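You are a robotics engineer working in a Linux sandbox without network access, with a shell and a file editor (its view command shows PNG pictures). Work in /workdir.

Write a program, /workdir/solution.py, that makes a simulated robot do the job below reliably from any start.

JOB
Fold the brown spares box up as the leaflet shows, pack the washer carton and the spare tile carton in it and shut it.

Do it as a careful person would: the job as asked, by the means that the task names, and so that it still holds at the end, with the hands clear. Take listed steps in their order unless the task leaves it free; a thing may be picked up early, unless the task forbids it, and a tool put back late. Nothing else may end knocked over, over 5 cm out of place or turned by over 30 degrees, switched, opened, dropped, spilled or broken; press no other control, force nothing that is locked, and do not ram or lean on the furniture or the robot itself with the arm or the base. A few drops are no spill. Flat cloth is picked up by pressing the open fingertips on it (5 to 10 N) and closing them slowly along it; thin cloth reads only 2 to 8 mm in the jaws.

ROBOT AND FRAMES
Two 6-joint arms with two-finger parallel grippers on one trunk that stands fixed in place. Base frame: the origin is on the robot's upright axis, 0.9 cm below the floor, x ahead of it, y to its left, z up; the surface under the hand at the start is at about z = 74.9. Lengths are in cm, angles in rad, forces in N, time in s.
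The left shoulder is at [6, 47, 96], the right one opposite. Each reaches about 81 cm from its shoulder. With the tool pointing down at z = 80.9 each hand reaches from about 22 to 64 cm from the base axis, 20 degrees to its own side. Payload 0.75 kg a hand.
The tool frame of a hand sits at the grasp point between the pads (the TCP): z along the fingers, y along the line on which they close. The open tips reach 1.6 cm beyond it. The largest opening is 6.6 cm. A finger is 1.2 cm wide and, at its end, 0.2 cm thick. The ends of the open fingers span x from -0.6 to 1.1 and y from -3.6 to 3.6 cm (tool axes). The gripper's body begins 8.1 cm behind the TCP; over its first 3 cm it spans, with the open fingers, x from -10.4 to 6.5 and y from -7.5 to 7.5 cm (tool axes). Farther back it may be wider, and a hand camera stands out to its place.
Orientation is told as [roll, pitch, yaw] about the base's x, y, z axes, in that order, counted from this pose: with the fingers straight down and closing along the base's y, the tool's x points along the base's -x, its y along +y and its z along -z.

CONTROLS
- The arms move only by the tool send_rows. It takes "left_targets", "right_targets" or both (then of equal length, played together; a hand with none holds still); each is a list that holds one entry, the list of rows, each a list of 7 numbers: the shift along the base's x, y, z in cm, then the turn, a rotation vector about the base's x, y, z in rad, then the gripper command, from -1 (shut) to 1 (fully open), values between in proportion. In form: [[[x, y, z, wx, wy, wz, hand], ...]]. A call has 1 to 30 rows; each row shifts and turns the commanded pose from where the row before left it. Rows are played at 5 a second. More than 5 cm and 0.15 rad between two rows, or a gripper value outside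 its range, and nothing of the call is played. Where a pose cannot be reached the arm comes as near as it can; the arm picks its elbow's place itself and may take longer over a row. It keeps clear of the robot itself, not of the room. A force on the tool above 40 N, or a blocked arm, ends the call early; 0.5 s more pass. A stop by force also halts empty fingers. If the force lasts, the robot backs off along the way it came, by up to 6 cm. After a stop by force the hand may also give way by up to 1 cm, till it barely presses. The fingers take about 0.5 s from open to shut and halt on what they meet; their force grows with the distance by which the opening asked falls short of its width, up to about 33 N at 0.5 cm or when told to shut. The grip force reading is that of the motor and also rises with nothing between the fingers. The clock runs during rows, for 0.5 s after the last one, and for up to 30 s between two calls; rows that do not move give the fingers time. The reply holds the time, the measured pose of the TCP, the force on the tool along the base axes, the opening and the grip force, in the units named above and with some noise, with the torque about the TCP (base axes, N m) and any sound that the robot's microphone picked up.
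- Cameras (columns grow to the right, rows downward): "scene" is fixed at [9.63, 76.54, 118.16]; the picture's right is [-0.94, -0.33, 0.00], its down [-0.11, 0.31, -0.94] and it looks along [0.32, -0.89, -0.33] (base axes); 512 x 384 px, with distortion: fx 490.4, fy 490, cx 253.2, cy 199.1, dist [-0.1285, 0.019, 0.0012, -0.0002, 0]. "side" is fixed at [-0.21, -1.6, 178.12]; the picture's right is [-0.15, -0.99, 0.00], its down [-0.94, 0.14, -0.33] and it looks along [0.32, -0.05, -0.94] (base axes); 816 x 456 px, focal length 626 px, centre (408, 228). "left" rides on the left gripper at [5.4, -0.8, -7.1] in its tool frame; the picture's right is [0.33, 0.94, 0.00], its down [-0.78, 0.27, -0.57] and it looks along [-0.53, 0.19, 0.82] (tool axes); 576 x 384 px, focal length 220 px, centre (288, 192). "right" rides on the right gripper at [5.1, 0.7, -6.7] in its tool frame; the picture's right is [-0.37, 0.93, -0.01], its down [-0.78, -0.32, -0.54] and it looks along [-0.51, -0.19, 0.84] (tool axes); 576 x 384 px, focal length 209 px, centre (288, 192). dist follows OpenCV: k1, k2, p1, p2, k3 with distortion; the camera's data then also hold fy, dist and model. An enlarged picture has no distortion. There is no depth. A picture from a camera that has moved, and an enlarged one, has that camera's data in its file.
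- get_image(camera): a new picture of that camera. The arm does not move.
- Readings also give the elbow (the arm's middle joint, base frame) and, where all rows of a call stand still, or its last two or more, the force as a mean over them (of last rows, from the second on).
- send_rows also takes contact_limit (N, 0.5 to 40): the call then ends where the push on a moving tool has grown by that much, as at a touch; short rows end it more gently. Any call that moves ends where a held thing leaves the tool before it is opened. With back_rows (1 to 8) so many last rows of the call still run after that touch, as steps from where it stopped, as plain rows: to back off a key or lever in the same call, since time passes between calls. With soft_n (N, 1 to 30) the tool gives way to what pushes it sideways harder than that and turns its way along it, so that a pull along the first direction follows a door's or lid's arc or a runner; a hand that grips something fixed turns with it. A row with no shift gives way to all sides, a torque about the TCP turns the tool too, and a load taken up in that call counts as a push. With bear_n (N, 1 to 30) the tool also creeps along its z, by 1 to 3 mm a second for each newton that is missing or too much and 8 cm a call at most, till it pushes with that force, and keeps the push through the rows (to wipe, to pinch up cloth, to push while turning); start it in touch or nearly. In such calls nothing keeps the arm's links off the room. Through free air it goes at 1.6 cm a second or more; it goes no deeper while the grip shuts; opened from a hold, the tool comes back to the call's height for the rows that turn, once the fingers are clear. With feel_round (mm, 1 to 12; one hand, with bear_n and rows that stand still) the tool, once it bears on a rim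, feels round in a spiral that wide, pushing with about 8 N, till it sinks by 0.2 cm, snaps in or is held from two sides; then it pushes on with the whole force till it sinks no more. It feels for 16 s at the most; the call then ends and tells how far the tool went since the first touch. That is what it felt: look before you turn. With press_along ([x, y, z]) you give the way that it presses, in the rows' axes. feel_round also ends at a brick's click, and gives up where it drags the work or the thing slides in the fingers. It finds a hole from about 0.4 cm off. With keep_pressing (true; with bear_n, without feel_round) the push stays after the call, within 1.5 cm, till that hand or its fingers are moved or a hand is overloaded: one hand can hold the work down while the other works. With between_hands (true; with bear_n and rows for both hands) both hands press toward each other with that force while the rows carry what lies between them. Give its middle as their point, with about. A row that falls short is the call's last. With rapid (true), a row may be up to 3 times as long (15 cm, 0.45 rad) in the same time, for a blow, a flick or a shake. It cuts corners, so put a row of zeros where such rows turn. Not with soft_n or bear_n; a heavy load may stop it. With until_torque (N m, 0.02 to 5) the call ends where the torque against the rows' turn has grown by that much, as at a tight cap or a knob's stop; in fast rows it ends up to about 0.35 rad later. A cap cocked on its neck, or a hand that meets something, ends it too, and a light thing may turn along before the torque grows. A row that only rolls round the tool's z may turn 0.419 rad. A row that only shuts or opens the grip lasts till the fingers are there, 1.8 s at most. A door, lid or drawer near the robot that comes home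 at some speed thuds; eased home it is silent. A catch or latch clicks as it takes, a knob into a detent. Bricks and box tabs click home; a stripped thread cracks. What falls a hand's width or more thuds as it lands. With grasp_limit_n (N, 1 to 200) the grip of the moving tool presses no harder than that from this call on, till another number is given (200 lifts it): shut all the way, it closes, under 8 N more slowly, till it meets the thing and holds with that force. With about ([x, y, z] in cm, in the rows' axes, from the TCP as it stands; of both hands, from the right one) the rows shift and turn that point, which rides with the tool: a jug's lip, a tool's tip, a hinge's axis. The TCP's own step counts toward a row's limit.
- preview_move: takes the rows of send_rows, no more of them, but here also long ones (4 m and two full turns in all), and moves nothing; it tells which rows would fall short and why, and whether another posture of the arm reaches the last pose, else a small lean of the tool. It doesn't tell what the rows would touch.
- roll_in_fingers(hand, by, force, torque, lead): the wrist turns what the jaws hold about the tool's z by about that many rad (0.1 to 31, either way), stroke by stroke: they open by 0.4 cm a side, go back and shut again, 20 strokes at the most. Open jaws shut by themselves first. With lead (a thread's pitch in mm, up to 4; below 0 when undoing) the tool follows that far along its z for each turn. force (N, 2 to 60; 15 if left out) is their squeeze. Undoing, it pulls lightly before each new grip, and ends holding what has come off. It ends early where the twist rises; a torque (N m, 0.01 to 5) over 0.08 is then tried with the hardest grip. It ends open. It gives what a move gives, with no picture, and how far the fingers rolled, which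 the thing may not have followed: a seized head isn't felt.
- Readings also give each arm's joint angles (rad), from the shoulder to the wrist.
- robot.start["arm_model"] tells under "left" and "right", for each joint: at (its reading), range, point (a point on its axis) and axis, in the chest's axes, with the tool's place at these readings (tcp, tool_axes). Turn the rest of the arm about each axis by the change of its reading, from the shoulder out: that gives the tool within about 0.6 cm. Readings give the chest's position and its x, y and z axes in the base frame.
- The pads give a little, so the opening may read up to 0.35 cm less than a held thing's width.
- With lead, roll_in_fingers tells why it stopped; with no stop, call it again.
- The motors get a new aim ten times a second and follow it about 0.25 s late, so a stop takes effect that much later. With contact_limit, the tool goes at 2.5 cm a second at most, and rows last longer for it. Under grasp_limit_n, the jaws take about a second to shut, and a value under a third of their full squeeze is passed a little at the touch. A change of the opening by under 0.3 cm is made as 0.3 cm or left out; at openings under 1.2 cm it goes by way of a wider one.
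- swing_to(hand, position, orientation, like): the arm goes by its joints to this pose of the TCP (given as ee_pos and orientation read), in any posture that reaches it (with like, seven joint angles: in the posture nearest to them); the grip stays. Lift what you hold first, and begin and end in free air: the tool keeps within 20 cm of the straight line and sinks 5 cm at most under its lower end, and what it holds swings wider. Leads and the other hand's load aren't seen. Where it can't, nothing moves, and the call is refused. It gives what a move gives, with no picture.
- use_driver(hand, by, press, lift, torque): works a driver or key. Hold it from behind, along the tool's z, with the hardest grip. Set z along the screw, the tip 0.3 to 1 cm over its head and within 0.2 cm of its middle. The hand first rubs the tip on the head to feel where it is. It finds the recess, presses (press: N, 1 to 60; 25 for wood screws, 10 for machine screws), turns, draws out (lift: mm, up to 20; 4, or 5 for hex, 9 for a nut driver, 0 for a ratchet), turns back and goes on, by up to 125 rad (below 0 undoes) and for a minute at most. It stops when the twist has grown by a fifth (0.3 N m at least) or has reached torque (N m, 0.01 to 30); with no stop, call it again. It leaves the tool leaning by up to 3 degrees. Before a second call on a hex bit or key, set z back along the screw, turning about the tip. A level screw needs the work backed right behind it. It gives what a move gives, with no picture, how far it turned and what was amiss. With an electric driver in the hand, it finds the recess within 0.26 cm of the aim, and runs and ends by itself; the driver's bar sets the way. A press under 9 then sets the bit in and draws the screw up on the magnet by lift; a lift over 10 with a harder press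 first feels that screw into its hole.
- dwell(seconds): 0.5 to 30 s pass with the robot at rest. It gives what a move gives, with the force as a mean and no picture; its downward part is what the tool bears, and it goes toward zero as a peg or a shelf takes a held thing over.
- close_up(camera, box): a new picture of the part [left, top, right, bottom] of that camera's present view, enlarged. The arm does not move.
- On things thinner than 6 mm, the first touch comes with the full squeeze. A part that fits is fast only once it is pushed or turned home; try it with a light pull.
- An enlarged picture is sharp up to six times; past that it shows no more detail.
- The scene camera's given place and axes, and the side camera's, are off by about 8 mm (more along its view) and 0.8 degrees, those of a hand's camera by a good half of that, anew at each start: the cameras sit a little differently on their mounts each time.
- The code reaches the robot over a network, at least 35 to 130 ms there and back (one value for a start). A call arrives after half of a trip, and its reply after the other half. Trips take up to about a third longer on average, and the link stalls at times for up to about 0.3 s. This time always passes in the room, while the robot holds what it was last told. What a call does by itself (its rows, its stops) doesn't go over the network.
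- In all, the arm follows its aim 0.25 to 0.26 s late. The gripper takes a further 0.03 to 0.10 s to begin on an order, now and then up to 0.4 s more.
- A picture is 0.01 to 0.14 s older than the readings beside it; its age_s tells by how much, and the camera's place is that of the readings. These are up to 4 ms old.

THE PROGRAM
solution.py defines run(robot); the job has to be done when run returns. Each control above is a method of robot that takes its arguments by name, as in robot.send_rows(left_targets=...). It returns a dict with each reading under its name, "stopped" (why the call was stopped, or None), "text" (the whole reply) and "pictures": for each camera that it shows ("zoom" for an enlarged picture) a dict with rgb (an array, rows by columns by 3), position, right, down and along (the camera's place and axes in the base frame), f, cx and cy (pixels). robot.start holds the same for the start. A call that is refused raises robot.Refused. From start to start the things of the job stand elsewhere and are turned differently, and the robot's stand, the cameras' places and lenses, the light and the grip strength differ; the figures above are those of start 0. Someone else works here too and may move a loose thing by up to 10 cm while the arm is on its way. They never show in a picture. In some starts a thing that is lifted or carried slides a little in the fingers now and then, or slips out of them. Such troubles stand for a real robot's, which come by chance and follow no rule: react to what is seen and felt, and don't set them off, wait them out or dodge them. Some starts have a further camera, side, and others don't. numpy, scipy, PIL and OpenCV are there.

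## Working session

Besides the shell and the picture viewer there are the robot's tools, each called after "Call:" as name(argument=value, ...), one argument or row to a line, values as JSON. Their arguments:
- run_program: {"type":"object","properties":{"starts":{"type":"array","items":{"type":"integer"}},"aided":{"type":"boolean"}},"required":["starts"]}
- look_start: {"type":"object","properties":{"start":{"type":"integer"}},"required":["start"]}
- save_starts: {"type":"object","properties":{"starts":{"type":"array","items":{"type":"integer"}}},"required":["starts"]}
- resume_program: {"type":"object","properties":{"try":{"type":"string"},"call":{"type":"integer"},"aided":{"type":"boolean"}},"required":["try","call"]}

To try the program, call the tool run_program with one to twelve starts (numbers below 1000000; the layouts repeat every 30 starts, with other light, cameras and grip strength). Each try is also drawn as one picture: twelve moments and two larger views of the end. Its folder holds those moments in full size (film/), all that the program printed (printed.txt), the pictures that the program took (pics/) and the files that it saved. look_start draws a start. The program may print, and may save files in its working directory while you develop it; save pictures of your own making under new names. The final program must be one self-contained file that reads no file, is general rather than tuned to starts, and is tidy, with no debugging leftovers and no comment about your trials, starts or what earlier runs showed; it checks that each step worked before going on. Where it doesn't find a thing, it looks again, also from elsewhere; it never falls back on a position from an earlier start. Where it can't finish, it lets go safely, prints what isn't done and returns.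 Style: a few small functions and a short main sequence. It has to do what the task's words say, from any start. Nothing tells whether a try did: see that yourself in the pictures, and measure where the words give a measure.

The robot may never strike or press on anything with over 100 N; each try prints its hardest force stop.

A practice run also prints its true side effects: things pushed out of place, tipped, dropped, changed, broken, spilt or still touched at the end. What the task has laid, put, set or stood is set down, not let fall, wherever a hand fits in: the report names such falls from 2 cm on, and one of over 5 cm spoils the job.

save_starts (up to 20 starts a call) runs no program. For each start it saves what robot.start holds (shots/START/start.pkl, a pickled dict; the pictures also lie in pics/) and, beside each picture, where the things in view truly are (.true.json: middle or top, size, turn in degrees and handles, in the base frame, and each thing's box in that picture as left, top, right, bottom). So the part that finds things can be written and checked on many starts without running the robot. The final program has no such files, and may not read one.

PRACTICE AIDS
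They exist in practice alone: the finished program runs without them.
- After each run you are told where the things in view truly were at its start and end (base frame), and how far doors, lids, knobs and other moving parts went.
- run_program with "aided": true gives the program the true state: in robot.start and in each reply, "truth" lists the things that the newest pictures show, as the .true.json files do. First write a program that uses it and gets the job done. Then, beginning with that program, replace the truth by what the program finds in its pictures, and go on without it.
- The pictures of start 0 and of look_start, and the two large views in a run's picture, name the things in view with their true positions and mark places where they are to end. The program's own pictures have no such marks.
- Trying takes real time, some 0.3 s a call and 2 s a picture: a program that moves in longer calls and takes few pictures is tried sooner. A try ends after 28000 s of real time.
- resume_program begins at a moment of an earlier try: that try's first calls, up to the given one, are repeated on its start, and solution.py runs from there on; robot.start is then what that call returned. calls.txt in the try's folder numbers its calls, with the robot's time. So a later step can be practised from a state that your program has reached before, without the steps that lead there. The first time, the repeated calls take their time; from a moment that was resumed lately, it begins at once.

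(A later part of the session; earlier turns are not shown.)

Call:
run_program(
  starts=[30,39,52,45,33,35],
  aided=true,
)

```text
start 30: the program ran to its end; ended at 1940 s after 763 calls; force stops 0; side effects: none; picture: runs/072_start30/film.png
truly, at the start (base frame, cm): brown spares box middle [37.8, -25.7, 75.1], turned -126.0 degrees; washer carton middle [31.9, 4.8, 75.8], turned 78.0 degrees; brown spares box inside top [38.0, -25.8, 75.2], turned -126.0 degrees; spare tile carton middle [44.1, -9.9, 75.9], turned 145.0 degrees; plunger tube middle [38.0, -58.6, 79.5], turned -132.0 degrees; brown spares box right back ear middle [39.2, -38.9, 75.1], turned to 0.0 degrees (shut 90.0, open 0.0); brown spares box right lid wing middle [46.9, -43.2, 75.1], turned to 0.0 degrees (shut 90.0, open 0.0); valve housing middle [29.4, -58.0, 78.1], turned -103.0 degrees; brown spares box right side middle [32.0, -33.7, 75.1], turned to -0.0 degrees (shut 90.0, open 0.0); brown spares box back wall middle [45.1, -30.9, 75.1], turned to -0.0 degrees (shut 90.0, open 0.0); brown spares box lid middle [51.9, -35.8, 75.1], turned to -0.0 degrees (shut 90.0, open 0.0); yellow float middle [20.8, -53.3, 76.4], turned -141.0 degrees; leaflet middle [50.3, -70.4, 88.2], turned -102.0 degrees; brown spares box lid flap middle [58.3, -40.5, 75.1], turned to 0.0 degrees (shut 90.0, open 0.0); brown spares box right front ear middle [24.6, -28.4, 75.1], turned to -0.0 degrees (shut 90.0, open 0.0); ring weight middle [29.5, -67.5, 75.5], turned -96.0 degrees
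truly, at the end (base frame, cm): brown spares box middle [35.5, 4.7, 75.1], turned -179.0 degrees; washer carton middle [38.6, 4.3, 76.1], turned 93.0 degrees; brown spares box inside top [35.5, 4.5, 75.2], turned -179.0 degrees; spare tile carton middle [32.3, 3.8, 76.2], turned 94.0 degrees; valve housing middle [29.4, -58.0, 78.1], turned -103.0 degrees; yellow float middle [20.8, -53.3, 76.4], turned -141.0 degrees; plunger tube middle [38.0, -58.6, 79.5], turned -132.0 degrees; brown spares box wall top middle [35.4, 11.1, 79.6], turned to 81.9 degrees (shut 90.0, open 0.0); brown spares box right front ear middle [30.6, 10.9, 77.4], turned to 89.6 degrees (shut 90.0, open 0.0); brown spares box front wall middle [35.4, 11.4, 77.4], turned to 89.4 degrees (shut 90.0, open 0.0); brown spares box inner wall middle [35.4, 10.7, 77.5], turned to 97.1 degrees (shut 90.0, open 0.0); brown spares box lid flap middle [35.4, 10.2, 77.7], turned to 86.3 degrees (shut 90.0, open 0.0); brown spares box left front ear middle [40.2, 11.2, 77.4], turned to 89.6 degrees (shut 90.0, open 0.0); ring weight middle [29.5, -67.5, 75.5], turned -96.0 degrees; brown spares box lid middle [35.5, 4.0, 79.5], turned to 93.3 degrees (shut 90.0, open 0.0); brown spares box right side middle [27.8, 4.5, 77.4], turned to 89.2 degrees (shut 90.0, open 0.0)
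truly, parts that move: brown spares box right back ear turns from 90 (shut) to 0 (open) degrees: 0 at the start, 0 to 145.6 on the way, 89.5 at the end; brown spares box right lid wing turns from 90 (shut) to 0 (open) degrees: 0 at the start, 0 to 159.8 on the way, 94.6 at the end; brown spares box right side turns from 90 (shut) to 0 (open) degrees: -0 at the start, -0 to 134.1 on the way, 89.2 at the end; brown spares box back wall turns from 90 (shut) to 0 (open) degrees: -0 at the start, -1.3 to 90.6 on the way, 87.2 at the end; brown spares box lid turns from 90 (shut) to 0 (open) degrees: -0 at the start, -1 to 93.3 on the way, 93.3 at the end; brown spares box lid flap turns from 90 (shut) to 0 (open) degrees: 0 at the start, -1.5 to 110.5 on the way, 86.3 at the end; brown spares box right front ear turns from 90 (shut) to 0 (open) degrees: -0 at the start, -0 to 144.4 on the way, 89.6 at the end; brown spares box front wall turns from 90 (shut) to 0 (open) degrees: -0 at the start, -0 to 90.9 on the way, 89.4 at the end

start 39: the program ran to its end; ended at 2115 s after 813 calls; force stops 0; side effects: none; picture: runs/072_start39/film.png
truly, at the start (base frame, cm): brown spares box middle [32.9, -24.2, 74.3], turned -136.0 degrees; washer carton middle [32.3, -3.3, 75.2], turned 14.0 degrees; brown spares box inside top [33.0, -24.4, 74.5], turned -136.0 degrees; spare tile carton middle [40.6, -8.4, 75.2], turned 50.0 degrees; brown spares box left front ear middle [33.7, -10.8, 74.3], turned to -0.0 degrees (shut 90.0, open 0.0); brown spares box inner wall middle [23.2, -14.1, 74.3], turned to 0.0 degrees (shut 90.0, open 0.0); brown spares box wall top middle [24.9, -15.9, 74.3], turned to -0.0 degrees (shut 90.0, open 0.0);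 brown spares box front wall middle [26.7, -17.8, 74.3], turned to -0.0 degrees (shut 90.0, open 0.0); brown spares box right back ear middle [31.9, -37.5, 74.3], turned to 0.0 degrees (shut 90.0, open 0.0); brown spares box left side middle [40.1, -17.4, 74.3], turned to -0.0 degrees (shut 90.0, open 0.0); brown spares box right lid wing middle [38.7, -43.1, 74.3], turned to 0.0 degrees (shut 90.0, open 0.0); brown spares box right side middle [25.8, -31.1, 74.3], turned to -0.0 degrees (shut 90.0, open 0.0); plunger tube middle [43.6, -53.5, 78.7], turned -93.0 degrees; brown spares box back wall middle [39.1, -30.7, 74.3], turned to -0.0 degrees (shut 90.0, open 0.0); brown spares box lid middle [44.9, -36.7, 74.3], turned to -0.0 degrees (shut 90.0, open 0.0); valve housing middle [38.4, -60.6, 77.3], turned -151.0 degrees
truly, at the end (base frame, cm): brown spares box middle [35.3, 11.6, 74.3], turned -175.0 degrees; washer carton middle [38.5, 11.0, 75.5], turned 94.0 degrees; brown spares box inside top [35.3, 11.5, 74.5], turned -175.0 degrees; spare tile carton middle [32.5, 9.9, 75.5], turned 95.0 degrees; brown spares box lid flap middle [36.9, -5.8, 88.3], turned to 56.7 degrees (shut 90.0, open 0.0); brown spares box lid middle [36.6, -2.5, 81.9], turned to 12.3 degrees (shut 90.0, open 0.0); brown spares box left lid wing middle [43.5, -0.7, 83.1], turned to 95.2 degrees (shut 90.0, open 0.0); brown spares box right lid wing middle [29.4, -2.0, 83.1], turned to 92.0 degrees (shut 90.0, open 0.0); brown spares box wall top middle [34.7, 18.0, 78.9], turned to 83.6 degrees (shut 90.0, open 0.0); brown spares box front wall middle [34.7, 18.3, 76.6], turned to 89.4 degrees (shut 90.0, open 0.0); brown spares box right front ear middle [29.9, 17.5, 76.6],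 turned to 89.6 degrees (shut 90.0, open 0.0); brown spares box inner wall middle [34.8, 17.6, 76.7], turned to 95.4 degrees (shut 90.0, open 0.0); brown spares box left front ear middle [39.6, 18.4, 76.6], turned to 89.6 degrees (shut 90.0, open 0.0); brown spares box back wall middle [36.1, 3.2, 75.7], turned to 38.1 degrees (shut 90.0, open 0.0); brown spares box right side middle [27.7, 10.9, 76.6], turned to 89.1 degrees (shut 90.0, open 0.0); brown spares box left back ear middle [41.0, 5.5, 76.6], turned to 84.2 degrees (shut 90.0, open 0.0)
truly, parts that move: brown spares box left front ear turns from 90 (shut) to 0 (open) degrees: -0 at the start, -0 to 137 on the way, 89.6 at the end; brown spares box inner wall turns from 90 (shut) to 0 (open) degrees: 0 at the start, 0 to 102.3 on the way, 95.4 at the end; brown spares box wall top turns from 90 (shut) to 0 (open) degrees: -0 at the start, -0 to 97.7 on the way, 83.6 at the end; brown spares box front wall turns from 90 (shut) to 0 (open) degrees: -0 at the start, -0 to 90.8 on the way, 89.4 at the end; brown spares box right back ear turns from 90 (shut) to 0 (open) degrees: 0 at the start, -3.3 to 144.6 on the way, 86 at the end; brown spares box left side turns from 90 (shut) to 0 (open) degrees: -0 at the start, -0 to 134.1 on the way, 88.8 at the end; brown spares box right lid wing turns from 90 (shut) to 0 (open) degrees: 0 at the start, 0 to 154.7 on the way, 92 at the end; brown spares box right side turns from 90 (shut) to 0 (open) degrees: -0 at the start, -0 to 136.1 on the way, 89.1 at the end

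start 52: the program ran to its end; ended at 2145 s after 810 calls; force stops 0; side effects: none; picture: runs/072_start52/film.png
truly, at the start (base frame, cm): brown spares box middle [44.3, -16.8, 73.3], turned 23.0 degrees; washer carton middle [37.7, 21.9, 74.1], turned -8.0 degrees; brown spares box inside top [44.2, -16.6, 73.5], turned 23.0 degrees; spare tile carton middle [47.1, 23.2, 74.2], turned -63.0 degrees; brown spares box lid flap middle [34.2, 6.4, 73.3], turned to 0.0 degrees (shut 90.0, open 0.0); brown spares box left back ear middle [31.7, -12.6, 73.3], turned to 0.0 degrees (shut 90.0, open 0.0); brown spares box lid middle [37.4, -0.9, 73.3], turned to -0.0 degrees (shut 90.0, open 0.0); brown spares box left side middle [35.2, -20.7, 73.3], turned to -0.0 degrees (shut 90.0, open 0.0); brown spares box right lid wing middle [45.4, 2.9, 73.3], turned to 0.0 degrees (shut 90.0, open 0.0); brown spares box back wall middle [40.7, -8.6, 73.3], turned to -0.0 degrees (shut 90.0, open 0.0); brown spares box left lid wing middle [29.2, -4.2, 73.3], turned to 0.0 degrees (shut 90.0, open 0.0); brown spares box left front ear middle [38.9, -29.2, 73.3], turned to -0.0 degrees (shut 90.0, open 0.0); brown spares box front wall middle [47.9, -25.0, 73.3], turned to -0.0 degrees (shut 90.0, open 0.0); brown spares box right back ear middle [49.8, -4.7, 73.3], turned to 0.0 degrees (shut 90.0, open 0.0); brown spares box right side middle [53.4, -12.8, 73.3], turned to -0.0 degrees (shut 90.0, open 0.0); leaflet middle [65.2, 17.5, 86.5], turned -93.0 degrees
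truly, at the end (base frame, cm): brown spares box middle [34.5, 12.5, 73.3], turned -175.0 degrees; washer carton middle [37.9, 12.1, 74.4], turned 92.0 degrees; brown spares box inside top [34.5, 12.4, 73.5], turned -175.0 degrees; spare tile carton middle [31.3, 11.3, 74.5], turned -81.0 degrees; brown spares box lid flap middle [36.0, -6.5, 86.1], turned to 57.7 degrees (shut 90.0, open 0.0); brown spares box lid middle [35.7, -2.3, 80.1], turned to 6.7 degrees (shut 90.0, open 0.0); brown spares box left lid wing middle [42.7, -0.8, 81.6], turned to 94.3 degrees (shut 90.0, open 0.0); brown spares box right lid wing middle [28.5, -1.9, 81.6], turned to 91.9 degrees (shut 90.0, open 0.0); brown spares box wall top middle [34.0, 18.9, 77.9], turned to 83.3 degrees (shut 90.0, open 0.0); brown spares box front wall middle [34.0, 19.2, 75.6], turned to 89.4 degrees (shut 90.0, open 0.0); brown spares box right front ear middle [29.2, 18.5, 75.7], turned to 89.6 degrees (shut 90.0, open 0.0); brown spares box inner wall middle [34.0, 18.5, 75.7], turned to 95.7 degrees (shut 90.0, open 0.0); plunger tube middle [44.0, -41.2, 77.8], turned -81.0 degrees; brown spares box left front ear middle [38.8, 19.2, 75.7], turned to 89.6 degrees (shut 90.0, open 0.0); valve housing middle [33.9, -45.1, 76.6], turned -39.0 degrees; yellow float middle [24.5, -41.2, 74.6], turned -122.0 degrees
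truly, parts that move: brown spares box lid flap turns from 90 (shut) to 0 (open) degrees: 0 at the start, -8.8 to 100.2 on the way, 57.7 at the end; brown spares box left back ear turns from 90 (shut) to 0 (open) degrees: 0 at the start, -17.2 to 137.7 on the way, 83.7 at the end; brown spares box lid turns from 90 (shut) to 0 (open) degrees: -0 at the start, -9.2 to 10.4 on the way, 6.7 at the end; brown spares box left side turns from 90 (shut) to 0 (open) degrees: -0 at the start, -0 to 142.1 on the way, 88.8 at the end; brown spares box right lid wing turns from 90 (shut) to 0 (open) degrees: 0 at the start, -0.1 to 154.3 on the way, 91.9 at the end; brown spares box back wall turns from 90 (shut) to 0 (open) degrees: -0 at the start, -1.6 to 81.2 on the way, 35.8 at the end; brown spares box left lid wing turns from 90 (shut) to 0 (open) degrees: 0 at the start, -1.5 to 158.6 on the way, 94.3 at the end; brown spares box left front ear turns from 90 (shut) to 0 (open) degrees: -0 at the start, -17.2 to 137.6 on the way, 89.6 at the end

start 45: the program ran to its end; ended at 2079 s after 832 calls; force stops 0; side effects: none; picture: runs/072_start45/film.png
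truly, at the start (base frame, cm): brown spares box middle [36.4, -13.3, 75.1], turned -174.0 degrees; washer carton middle [29.7, 14.6, 75.8], turned -29.0 degrees; brown spares box inside top [36.4, -13.4, 75.2], turned -174.0 degrees; spare tile carton middle [47.5, 10.8, 75.9], turned 46.0 degrees; brown spares box inner wall middle [34.8, 0.7, 75.1], turned to 0.0 degrees (shut 90.0, open 0.0); brown spares box wall top middle [35.1, -1.8, 75.1], turned to -0.0 degrees (shut 90.0, open 0.0); brown spares box front wall middle [35.4, -4.4, 75.1], turned to -0.0 degrees (shut 90.0, open 0.0); brown spares box back wall middle [37.4, -22.1, 75.1], turned to -0.0 degrees (shut 90.0, open 0.0); brown spares box right front ear middle [25.5, -5.2, 75.1], turned to -0.0 degrees (shut 90.0, open 0.0); brown spares box left front ear middle [45.2, -3.0, 75.1], turned to -0.0 degrees (shut 90.0, open 0.0); brown spares box right back ear middle [27.5, -23.2, 75.1], turned to 0.0 degrees (shut 90.0, open 0.0); brown spares box left back ear middle [47.2, -21.0, 75.1], turned to 0.0 degrees (shut 90.0, open 0.0); brown spares box lid middle [38.3, -30.5, 75.1], turned to -0.0 degrees (shut 90.0, open 0.0); brown spares box right side middle [26.5, -14.4, 75.1], turned to -0.0 degrees (shut 90.0, open 0.0); brown spares box left side middle [46.2, -12.2, 75.1], turned to -0.0 degrees (shut 90.0, open 0.0); brown spares box right lid wing middle [29.5, -31.7, 75.1], turned to 0.0 degrees (shut 90.0, open 0.0)
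truly, at the end (base frame, cm): brown spares box middle [36.2, 4.7, 75.1], turned -178.0 degrees; washer carton middle [39.4, 4.6, 76.1], turned 85.0 degrees; brown spares box inside top [36.2, 4.6, 75.2], turned -178.0 degrees; spare tile carton middle [33.2, 3.9, 76.2], turned 89.0 degrees; yellow float middle [34.8, -45.6, 76.3], turned -137.0 degrees; valve housing middle [47.4, -48.9, 78.3], turned -85.0 degrees; seal ring middle [41.1, -55.0, 75.3], turned -132.0 degrees; brown spares box wall top middle [36.0, 11.1, 79.6], turned to 81.9 degrees (shut 90.0, open 0.0); plunger tube middle [54.9, -47.8, 79.2], turned -114.0 degrees; brown spares box right front ear middle [31.2, 10.9, 77.3], turned to 89.6 degrees (shut 90.0, open 0.0); brown spares box front wall middle [36.0, 11.4, 77.3], turned to 89.4 degrees (shut 90.0, open 0.0); brown spares box inner wall middle [36.0, 10.7, 77.5], turned to 97.1 degrees (shut 90.0, open 0.0); brown spares box lid flap middle [36.0, 10.3, 77.2], turned to 84.3 degrees (shut 90.0, open 0.0); ring weight middle [45.0, -60.6, 75.5], turned -140.0 degrees; brown spares box left front ear middle [40.8, 11.2, 77.3], turned to 89.6 degrees (shut 90.0, open 0.0); brown spares box lid middle [36.2, 4.0, 79.3], turned to 95.3 degrees (shut 90.0, open 0.0)
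truly, parts that move: brown spares box inner wall turns from 90 (shut) to 0 (open) degrees: 0 at the start, 0 to 102.9 on the way, 97.1 at the end; brown spares box wall top turns from 90 (shut) to 0 (open) degrees: -0 at the start, -0 to 97.7 on the way, 81.9 at the end; brown spares box front wall turns from 90 (shut) to 0 (open) degrees: -0 at the start, -0 to 90.9 on the way, 89.4 at the end; brown spares box back wall turns from 90 (shut) to 0 (open) degrees: -0 at the start, -1.7 to 90.6 on the way, 87.4 at the end; brown spares box right front ear turns from 90 (shut) to 0 (open) degrees: -0 at the start, -8.7 to 142.7 on the way, 89.6 at the end; brown spares box left front ear turns from 90 (shut) to 0 (open) degrees: -0 at the start, -11.5 to 137.7 on the way, 89.6 at the end; brown spares box right back ear turns from 90 (shut) to 0 (open) degrees: 0 at the start, -8.7 to 148.9 on the way, 89.4 at the end; brown spares box left back ear turns from 90 (shut) to 0 (open) degrees: 0 at the start, -11.5 to 139.9 on the way, 89.4 at the end

start 33: the program ran to its end; ended at 2171 s after 828 calls; force stops 0; side effects: none; picture: runs/072_start33/film.png
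truly, at the start (base frame, cm): brown spares box middle [41.7, -19.6, 73.9], turned -98.0 degrees; washer carton middle [48.4, 2.2, 74.8], turned 52.0 degrees; brown spares box inside top [41.9, -19.6, 74.1], turned -98.0 degrees; spare tile carton middle [35.8, 9.3, 74.7], turned -49.0 degrees; leaflet middle [53.9, -62.7, 87.0], turned -100.0 degrees; plunger tube middle [39.9, -44.0, 78.2], turned -80.0 degrees; valve housing middle [31.5, -48.1, 77.1], turned -79.0 degrees; ring weight middle [37.0, -57.7, 74.4], turned -110.0 degrees; brown spares box right back ear middle [49.1, -30.7, 73.9], turned to 0.0 degrees (shut 90.0, open 0.0); brown spares box right lid wing middle [57.9, -30.9, 73.9], turned to 0.0 degrees (shut 90.0, open 0.0); brown spares box left front ear middle [34.0, -8.5, 73.9], turned to -0.0 degrees (shut 90.0, open 0.0); brown spares box right side middle [40.3, -29.4, 73.9], turned to -0.0 degrees (shut 90.0, open 0.0); brown spares box left side middle [43.1, -9.8, 73.9], turned to -0.0 degrees (shut 90.0, open 0.0); brown spares box back wall middle [50.5, -20.9, 73.9], turned to -0.0 degrees (shut 90.0, open 0.0); brown spares box lid middle [58.9, -22.1, 73.9], turned to -0.0 degrees (shut 90.0, open 0.0); brown spares box right front ear middle [31.2, -28.1, 73.9], turned to -0.0 degrees (shut 90.0, open 0.0)
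truly, at the end (base frame, cm): brown spares box middle [36.3, 4.7, 73.9], turned -180.0 degrees; washer carton middle [39.4, 4.2, 75.1], turned 87.0 degrees; brown spares box inside top [36.3, 4.6, 74.1], turned -180.0 degrees; spare tile carton middle [33.2, 4.0, 75.0], turned -94.0 degrees; valve housing middle [31.5, -48.1, 77.1], turned -79.0 degrees; plunger tube middle [39.9, -44.0, 78.2], turned -80.0 degrees; yellow float middle [18.1, -48.9, 75.2], turned -121.0 degrees; brown spares box right front ear middle [31.4, 11.0, 76.2], turned to 89.6 degrees (shut 90.0, open 0.0); brown spares box wall top middle [36.2, 11.1, 78.5], turned to 83.3 degrees (shut 90.0, open 0.0); brown spares box front wall middle [36.2, 11.4, 76.2], turned to 89.4 degrees (shut 90.0, open 0.0); ring weight middle [37.0, -57.7, 74.4], turned -110.0 degrees; brown spares box inner wall middle [36.2, 10.7, 76.3], turned to 95.7 degrees (shut 90.0, open 0.0); brown spares box lid flap middle [36.2, 10.2, 76.0], turned to 84.1 degrees (shut 90.0, open 0.0); brown spares box left front ear middle [41.0, 11.1, 76.2], turned to 89.6 degrees (shut 90.0, open 0.0); seal ring middle [21.9, -61.0, 74.2], turned -100.0 degrees; brown spares box right side middle [28.6, 4.7, 76.2], turned to 89.7 degrees (shut 90.0, open 0.0)
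truly, parts that move: brown spares box right back ear turns from 90 (shut) to 0 (open) degrees: 0 at the start, -5.2 to 145.8 on the way, 89.4 at the end; brown spares box right lid wing turns from 90 (shut) to 0 (open) degrees: 0 at the start, 0 to 155.3 on the way, 92 at the end; brown spares box left front ear turns from 90 (shut) to 0 (open) degrees: -0 at the start, -9.9 to 138.8 on the way, 89.6 at the end; brown spares box right side turns from 90 (shut) to 0 (open) degrees: -0 at the start, -0 to 136.9 on the way, 89.7 at the end; brown spares box left side turns from 90 (shut) to 0 (open) degrees: -0 at the start, -0 to 139.2 on the way, 89.7 at the end; brown spares box back wall turns from 90 (shut) to 0 (open) degrees: -0 at the start, -2 to 90.6 on the way, 87.6 at the end; brown spares box lid turns from 90 (shut) to 0 (open) degrees: -0 at the start, -1.7 to 95.6 on the way, 95.5 at the end; brown spares box right front ear turns from 90 (shut) to 0 (open) degrees: -0 at the start, -5.2 to 142 on the way, 89.6 at the end

start 35: the program ran to its end; ended at 2295 s after 861 calls; force stops 0; side effects: none; picture: runs/072_start35/film.png
truly, at the start (base frame, cm): brown spares box middle [44.4, -23.2, 73.4], turned -108.0 degrees; washer carton middle [33.1, 2.7, 74.2], turned 67.0 degrees; brown spares box inside top [44.6, -23.2, 73.6], turned -108.0 degrees; spare tile carton middle [40.5, -1.6, 74.3], turned -106.0 degrees; brown spares box left front ear middle [38.8, -10.9, 73.4], turned to -0.0 degrees (shut 90.0, open 0.0); valve housing middle [42.6, -48.3, 76.6], turned -119.0 degrees; brown spares box right side middle [41.3, -32.6, 73.4], turned to -0.0 degrees (shut 90.0, open 0.0); leaflet middle [59.9, 12.1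, 86.6], turned -92.0 degrees; brown spares box right back ear middle [49.8, -35.3, 73.4], turned to 0.0 degrees (shut 90.0, open 0.0); brown spares box right front ear middle [32.6, -29.7, 73.4], turned to -0.0 degrees (shut 90.0, open 0.0); plunger tube middle [49.2, -51.6, 77.7], turned -69.0 degrees; brown spares box left side middle [47.5, -13.7, 73.4], turned to -0.0 degrees (shut 90.0, open 0.0); yellow float middle [31.8, -49.4, 74.9], turned -83.0 degrees; brown spares box inner wall middle [31.1, -18.8, 73.4], turned to 0.0 degrees (shut 90.0, open 0.0); brown spares box back wall middle [52.9, -25.9, 73.4], turned to -0.0 degrees (shut 90.0, open 0.0); brown spares box wall top middle [33.5, -19.6, 73.4], turned to -0.0 degrees (shut 90.0, open 0.0)
truly, at the end (base frame, cm): brown spares box middle [36.6, 4.5, 73.4], turned -180.0 degrees; washer carton middle [39.6, 3.2, 74.5], turned 90.0 degrees; brown spares box inside top [36.6, 4.4, 73.6], turned -180.0 degrees; spare tile carton middle [33.5, 3.1, 74.6], turned -89.0 degrees; yellow float middle [31.8, -49.4, 74.9], turned -83.0 degrees; valve housing middle [42.6, -48.3, 76.6], turned -119.0 degrees; plunger tube middle [49.2, -51.6, 77.7], turned -69.0 degrees; brown spares box wall top middle [36.5, 10.9, 78.0], turned to 86.5 degrees (shut 90.0, open 0.0); seal ring middle [33.9, -60.8, 73.7], turned -151.0 degrees; brown spares box right front ear middle [31.7, 10.9, 75.7], turned to 89.6 degrees (shut 90.0, open 0.0); brown spares box front wall middle [36.5, 11.2, 75.7], turned to 89.3 degrees (shut 90.0, open 0.0); brown spares box inner wall middle [36.5, 10.5, 75.8], turned to 92.6 degrees (shut 90.0, open 0.0); brown spares box lid flap middle [36.5, 10.1, 75.6], turned to 84.5 degrees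 (shut 90.0, open 0.0); brown spares box left front ear middle [41.3, 10.9, 75.7], turned to 89.6 degrees (shut 90.0, open 0.0); ring weight middle [41.7, -63.0, 73.9], turned -125.0 degrees; brown spares box lid middle [36.6, 3.8, 77.7], turned to 95.1 degrees (shut 90.0, open 0.0)
truly, parts that move: brown spares box left front ear turns from 90 (shut) to 0 (open) degrees: -0 at the start, -14.9 to 139.9 on the way, 89.6 at the end; brown spares box right side turns from 90 (shut) to 0 (open) degrees: -0 at the start, -0 to 134.7 on the way, 89.6 at the end; brown spares box right back ear turns from 90 (shut) to 0 (open) degrees: 0 at the start, -1 to 143.6 on the way, 89.5 at the end; brown spares box right front ear turns from 90 (shut) to 0 (open) degrees: -0 at the start, -1 to 144.4 on the way, 89.6 at the end; brown spares box left side turns from 90 (shut) to 0 (open) degrees: -0 at the start, -0 to 141.6 on the way, 89.6 at the end; brown spares box inner wall turns from 90 (shut) to 0 (open) degrees: 0 at the start, 0 to 102.4 on the way, 92.6 at the end; brown spares box back wall turns from 90 (shut) to 0 (open) degrees: -0 at the start, -0.9 to 90.6 on the way, 87.4 at the end; brown spares box wall top turns from 90 (shut) to 0 (open) degrees: -0 at the start, -0 to 97.2 on the way, 86.5 at the end
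```

```bash
cd /workdir && cat > dev/s.sh <<'E'
#!/bin/bash
cd /workdir; for d in runs/$1_*; do echo "== $d $(grep -oE '^[0-9]+ (pick|prise|pinch_fold|route|fold_ear|raise_front|raise_back|stow|lower_lid|tuck_flap|press_lid)' $d/log.txt | cut -d' ' -f2 | sort | uniq -c | awk '{printf "%s:%s ",$2,$1}')"; grep -E 'TROUBLE|GAVE|Error|END' $d/log.txt | cut -c1-${2:-230}; done
E
chmod +x dev/s.sh; dev/s.sh 072
```

```text
== runs/072_start30 fold_ear:4 lower_lid:1 pick:4 pinch_fold:4 press_lid:1 prise:4 raise_back:1 raise_front:1 route:2 stow:2 tuck_flap:2 
666 TROUBLE grasp < tip_box < lift_lid < shut < carry_out the front wall is not in the hand WT=82 IW=97 BW=8 F=57 RS=89 RFE=90 RBE=86 RW=95
763 END FW=89 WT=82 IW=97 L=93 F=86 RS=89 RFE=90 LFE=90 t=1940/1635
== runs/072_start33 fold_ear:4 lower_lid:1 pick:5 pinch_fold:4 press_lid:3 prise:4 raise_back:1 raise_front:1 route:2 stow:2 tuck_flap:1 
676 TROUBLE grasp < tip_box < lift_lid < shut < carry_out the front wall is not in the hand WT=83 IW=96 BW=7 F=58 RS=89 RFE=90 RBE=87 RW=92
753 TROUBLE tries < shut < carry_out the lid does not stay shut FW=89 WT=83 IW=96 BW=88 L=96 F=84 RS=90 RFE=90 RBE=89 LBE=89 RW=92 LW=95
804 TROUBLE grasp < tip_box < lift_lid < shut < carry_out the front wall is not in the hand FW=89 WT=83 IW=96 F=84 RS=90 RFE=90 LFE=90 RW=92
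825 TROUBLE grasp < tip_box < lift_lid < shut < carry_out the front wall is not in the hand FW=89 WT=83 IW=96 F=84 RS=90 RFE=90 LFE=90 RW=92
828 GAVE UP the front wall is not in the hand
828 END FW=89 WT=83 IW=96 F=84 RS=90 RFE=90 LFE=90 t=2171/1768
== runs/072_start35 fold_ear:4 lower_lid:2 pick:5 pinch_fold:4 press_lid:1 prise:4 raise_back:1 raise_front:1 route:2 stow:2 tuck_flap:1 
65 TROUBLE play < catch_up < swing < views < calibrate < get_bearings < carry_out stopped in row 21 (left hand): the arm was blocked; the commanded pose is now the measured 
69 TROUBLE play < swing < retire < get_bearings < carry_out stopped in row 30 (left hand): the arm was blocked; the commanded pose is now the measured 
744 TROUBLE grasp < tip_box < lift_lid < shut < carry_out the front wall is not in the hand WT=83 IW=96 BW=6 F=57 RS=89 RFE=90 RBE=85 RW=92
792 TROUBLE tries < peek < lower_lid < shut < carry_out the box is not to be seen from the front FW=89 WT=84 IW=94 BW=61 L=14 F=57 RFE=90 LFE=90 RBE=87 LBE=87 RW=92 LW=93
861 END FW=89 WT=86 IW=93 L=95 F=84 RFE=90 LFE=90 t=2295/1843
== runs/072_start39 fold_ear:4 lower_lid:1 pick:5 pinch_fold:4 prise:4 raise_back:1 raise_front:1 route:2 stow:2 
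674 TROUBLE grasp < tip_box < lift_lid < shut < carry_out the front wall is not in the hand WT=81 IW=98 BW=6 F=57 RS=89 RFE=90 RBE=86 RW=92 LW=95
722 TROUBLE tries < peek < lower_lid < shut < carry_out the box is not to be seen from the front FW=89 WT=84 IW=95 BW=58 L=16 F=57 RFE=90 LFE=90 RBE=87 LBE=87 RW=92 LW=95
769 TROUBLE tries < look < carry_out the box does not look as it should FW=89 WT=84 IW=95 BW=38 L=12 F=57 RFE=90 LFE=90 RBE=86 LBE=84 RW=92 LW=95
810 TROUBLE tries < look < carry_out the box does not look as it should FW=89 WT=84 IW=95 BW=38 L=12 F=57 RFE=90 LFE=90 RBE=86 LBE=84 RW=92 LW=95
813 GAVE UP the box does not look as it should
813 END FW=89 WT=84 IW=95 BW=38 L=12 F=57 RS=89 RFE=90 LFE=90 LBE=84 RW=92 LW=95 t=2115/1715
== runs/072_start45 fold_ear:4 lower_lid:1 pick:5 pinch_fold:5 press_lid:1 prise:5 raise_back:1 raise_front:1 route:2 stow:2 tuck_flap:1 
755 TROUBLE grasp < tip_box < lift_lid < shut < carry_out the front wall is not in the hand BW=7 F=57 RS=89 RFE=90 RBE=89 RW=92 LW=94
832 END FW=89 WT=82 IW=97 L=95 F=84 RFE=90 LFE=90 t=2078/1724
== runs/072_start52 fold_ear:4 lower_lid:1 pick:3 pinch_fold:5 prise:4 raise_back:1 raise_front:1 route:2 stow:2 
683 TROUBLE grasp < tip_box < lift_lid < shut < carry_out the front wall is not in the hand WT=83 BW=9 L=-2 F=58 RS=89 RFE=90 RBE=84 RW=92
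732 TROUBLE tries < peek < lower_lid < shut < carry_out the box is not to be seen from the front FW=89 WT=83 IW=96 BW=60 L=10 F=58 RFE=90 LFE=90 RBE=87 LBE=87 RW=92 LW=94
772 TROUBLE find_box < look < carry_out the box is not to be seen FW=89 WT=83 IW=96 L=7 F=58 RFE=90 LFE=90 RW=92 LW=94
807 TROUBLE find_box < look < carry_out the box is not to be seen FW=89 WT=83 IW=96 BW=36 L=7 F=58 RFE=90 RW=92 LW=94
810 GAVE UP the box is not to be seen
810 END FW=89 WT=83 IW=96 L=7 F=58 RFE=90 LFE=90 RW=92 LW=94 t=2144/1749
```

```bash
cd /workdir && grep -A9 ' lower_lid' runs/072_start52/log.txt | head -10 | cut -c1-200; grep -A4 ' lower_lid t' runs/072_start35/log.txt | cut -c1-160;  grep -A5 ' lower_lid t' runs/072_start39/log.txt | cut -c1-160; grep -A9 ' tuck_flap' runs/072_start33/log.txt | cut -c1-160; grep -A7 ' tuck_flap' runs/072_start30/log.txt | cut -c1-160; head -9 runs/072_start35/log.txt | cut -c1-200; sed -n '63,66p' runs/072_start35/calls.txt | cut -c1-200
```

```text
717 lower_lid t=1857/1533
721   look l (36.0,4.2,-180) moved -0.5,-0.2,0 fit 132/7/0 BW=43/40 L=0/3 LBE=83/84
728   unsound left 1 52 87 2
728   unsound left 1 41 93 3
728   unsound left 1 41 95 0
728   look l (37.0,-0.2,-172) moved -1.0,4.4,8 fit 41/95/0 BW=90/60 L=4/10
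730   unsound left 1 43 75 0
730   look l (37.0,-0.2,-172) moved 0.0,-0.0,0 fit 43/75/0 
732   unsound left 1 43 65 0
732   look l (37.0,-0.2,-172) moved 0.0,-0.0,0 fit 43/65/0 
777 lower_lid t=2076/1617
780   look l (35.9,4.0,-179) moved -0.4,-0.0,1 fit 103/25/0 BW=42/36 L=0/8
787   unsound left 1 48 65 6
787   unsound left 1 49 54 0
787   unsound left 1 49 54 0
--
824 lower_lid t=2210/1759
827   look l (35.8,3.9,-180) moved -0.3,0.1,0 fit 105/23/1 
834   look l (35.9,4.3,-180) moved -0.1,-0.4,0 fit 116/17/1 BW=91/90 L=56/56 RBE=87/90 LBE=83/90
834 tuck_flap t=2244/1790
837   look l (36.0,4.7,-179) moved -0.1,-0.4,0 fit 88/18/1 L=68/67
708 lower_lid t=1853/1507
711   look l (35.9,3.9,-180) moved -0.4,0.1,0 fit 90/17/2 BW=41/39 L=0/4
718   unsound left 1 58 73 2
718   unsound left 1 52 58 0
718   unsound left 1 46 57 0
718   look l (36.0,2.3,-172) moved -0.1,1.6,7 fit 46/57/0 BW=90/58 L=10/16 LBE=82/87
717 tuck_flap t=1893/1574
720   look l (36.0,4.2,-179) moved -0.0,-0.2,0 fit 95/3/1 L=68/68
735   look l (36.1,3.9,-180) moved -0.1,0.4,-1 fit 114/5/3 BW=89/87 L=86/88 F=105/90
735 press_lid 0 t=1918/1610
741   look l (36.1,4.0,-180) moved 0.0,-0.1,0 fit 102/34/1 L=34/96 F=105/84
741 press_lid -3 t=1925/1618
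747   look l (36.3,4.2,-180) moved -0.2,-0.3,0 fit 103/29/1 
747 press_lid -6 t=1937/1629
753   look l (36.5,4.5,-180) moved -0.2,-0.3,0 fit 104/26/0 
753 TROUBLE tries < shut < carry_out the lid does not stay shut FW=89 WT=83 IW=96 BW=88 L=96 F=84 RS=90 RFE=90 RBE=89 LBE=89 RW=92 LW=95
707 tuck_flap t=1852/1536
710   look l (35.6,4.5,-179) moved -0.0,-0.1,0 fit 71/19/0 L=66/67
713   look l (35.6,4.8,-179) moved -0.0,-0.3,0 fit 67/17/0 
727   look l (35.8,4.6,-179) moved -0.1,0.2,-0 fit 116/2/1 L=82/82 F=78/94
727 tuck_flap t=1879/1577
730   look l (35.7,4.9,-179) moved 0.0,-0.3,0 fit 117/7/0 BW=89/86 L=83/85 F=78/91
733   look l (35.7,4.9,-179) moved -0.0,0.0,-0 fit 104/8/0 
736   look l (35.7,4.9,-179) moved 0.0,-0.0,-0 fit 112/6/0 
739   look l (35.7,4.9,-179) moved -0.0,0.0,0 fit 112/3/0 
753   look l (35.9,4.6,-179) moved -0.1,0.3,-0 fit 96/1/2 L=86/87 F=117/90
753 press_lid 0 t=1914/1619
759   look l (35.9,4.7,-179) moved -0.0,-0.0,0 fit 114/0/2 L=94/93 F=117/86
12   unsound right 3 175 257 8
12   look r (44.6,-23.2,-110) moved -1.1,0.3,-2 fit 352/66/1 
42   unsound left 1 0 0 0
61   !! left hand out of reach, approached as far as the arm can row 8 (row 8: joint 2 at its end (1 is at the shoulder); short by 0.4 cm and 0.017 rad)
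65   !! stopped stopped in row 21 (left hand): the arm was blocked; the commanded pose is now the measured one
65   !! left hand out of reach, approached as far as the arm can row 20 (row 20: joint 2, 6 at its end (1 is at the shoulder); short by 0.3 cm and 0.017 rad)
65 TROUBLE play < catch_up < swing < views < calibrate < get_bearings < carry_out stopped in row 21 (left hand): the arm was blocked; the commanded pose is now the measured 
69   !! stopped stopped in row 30 (left hand): the arm was blocked; the commanded pose is now the measured one
69 TROUBLE play < swing < retire < get_bearings < carry_out stopped in row 30 (left hand): the arm was blocked; the commanded pose is now the measured 
63 200.3 s send_rows
64 201.9 s send_rows
65 207.0 s send_rows
66 207.9 s send_rows
```

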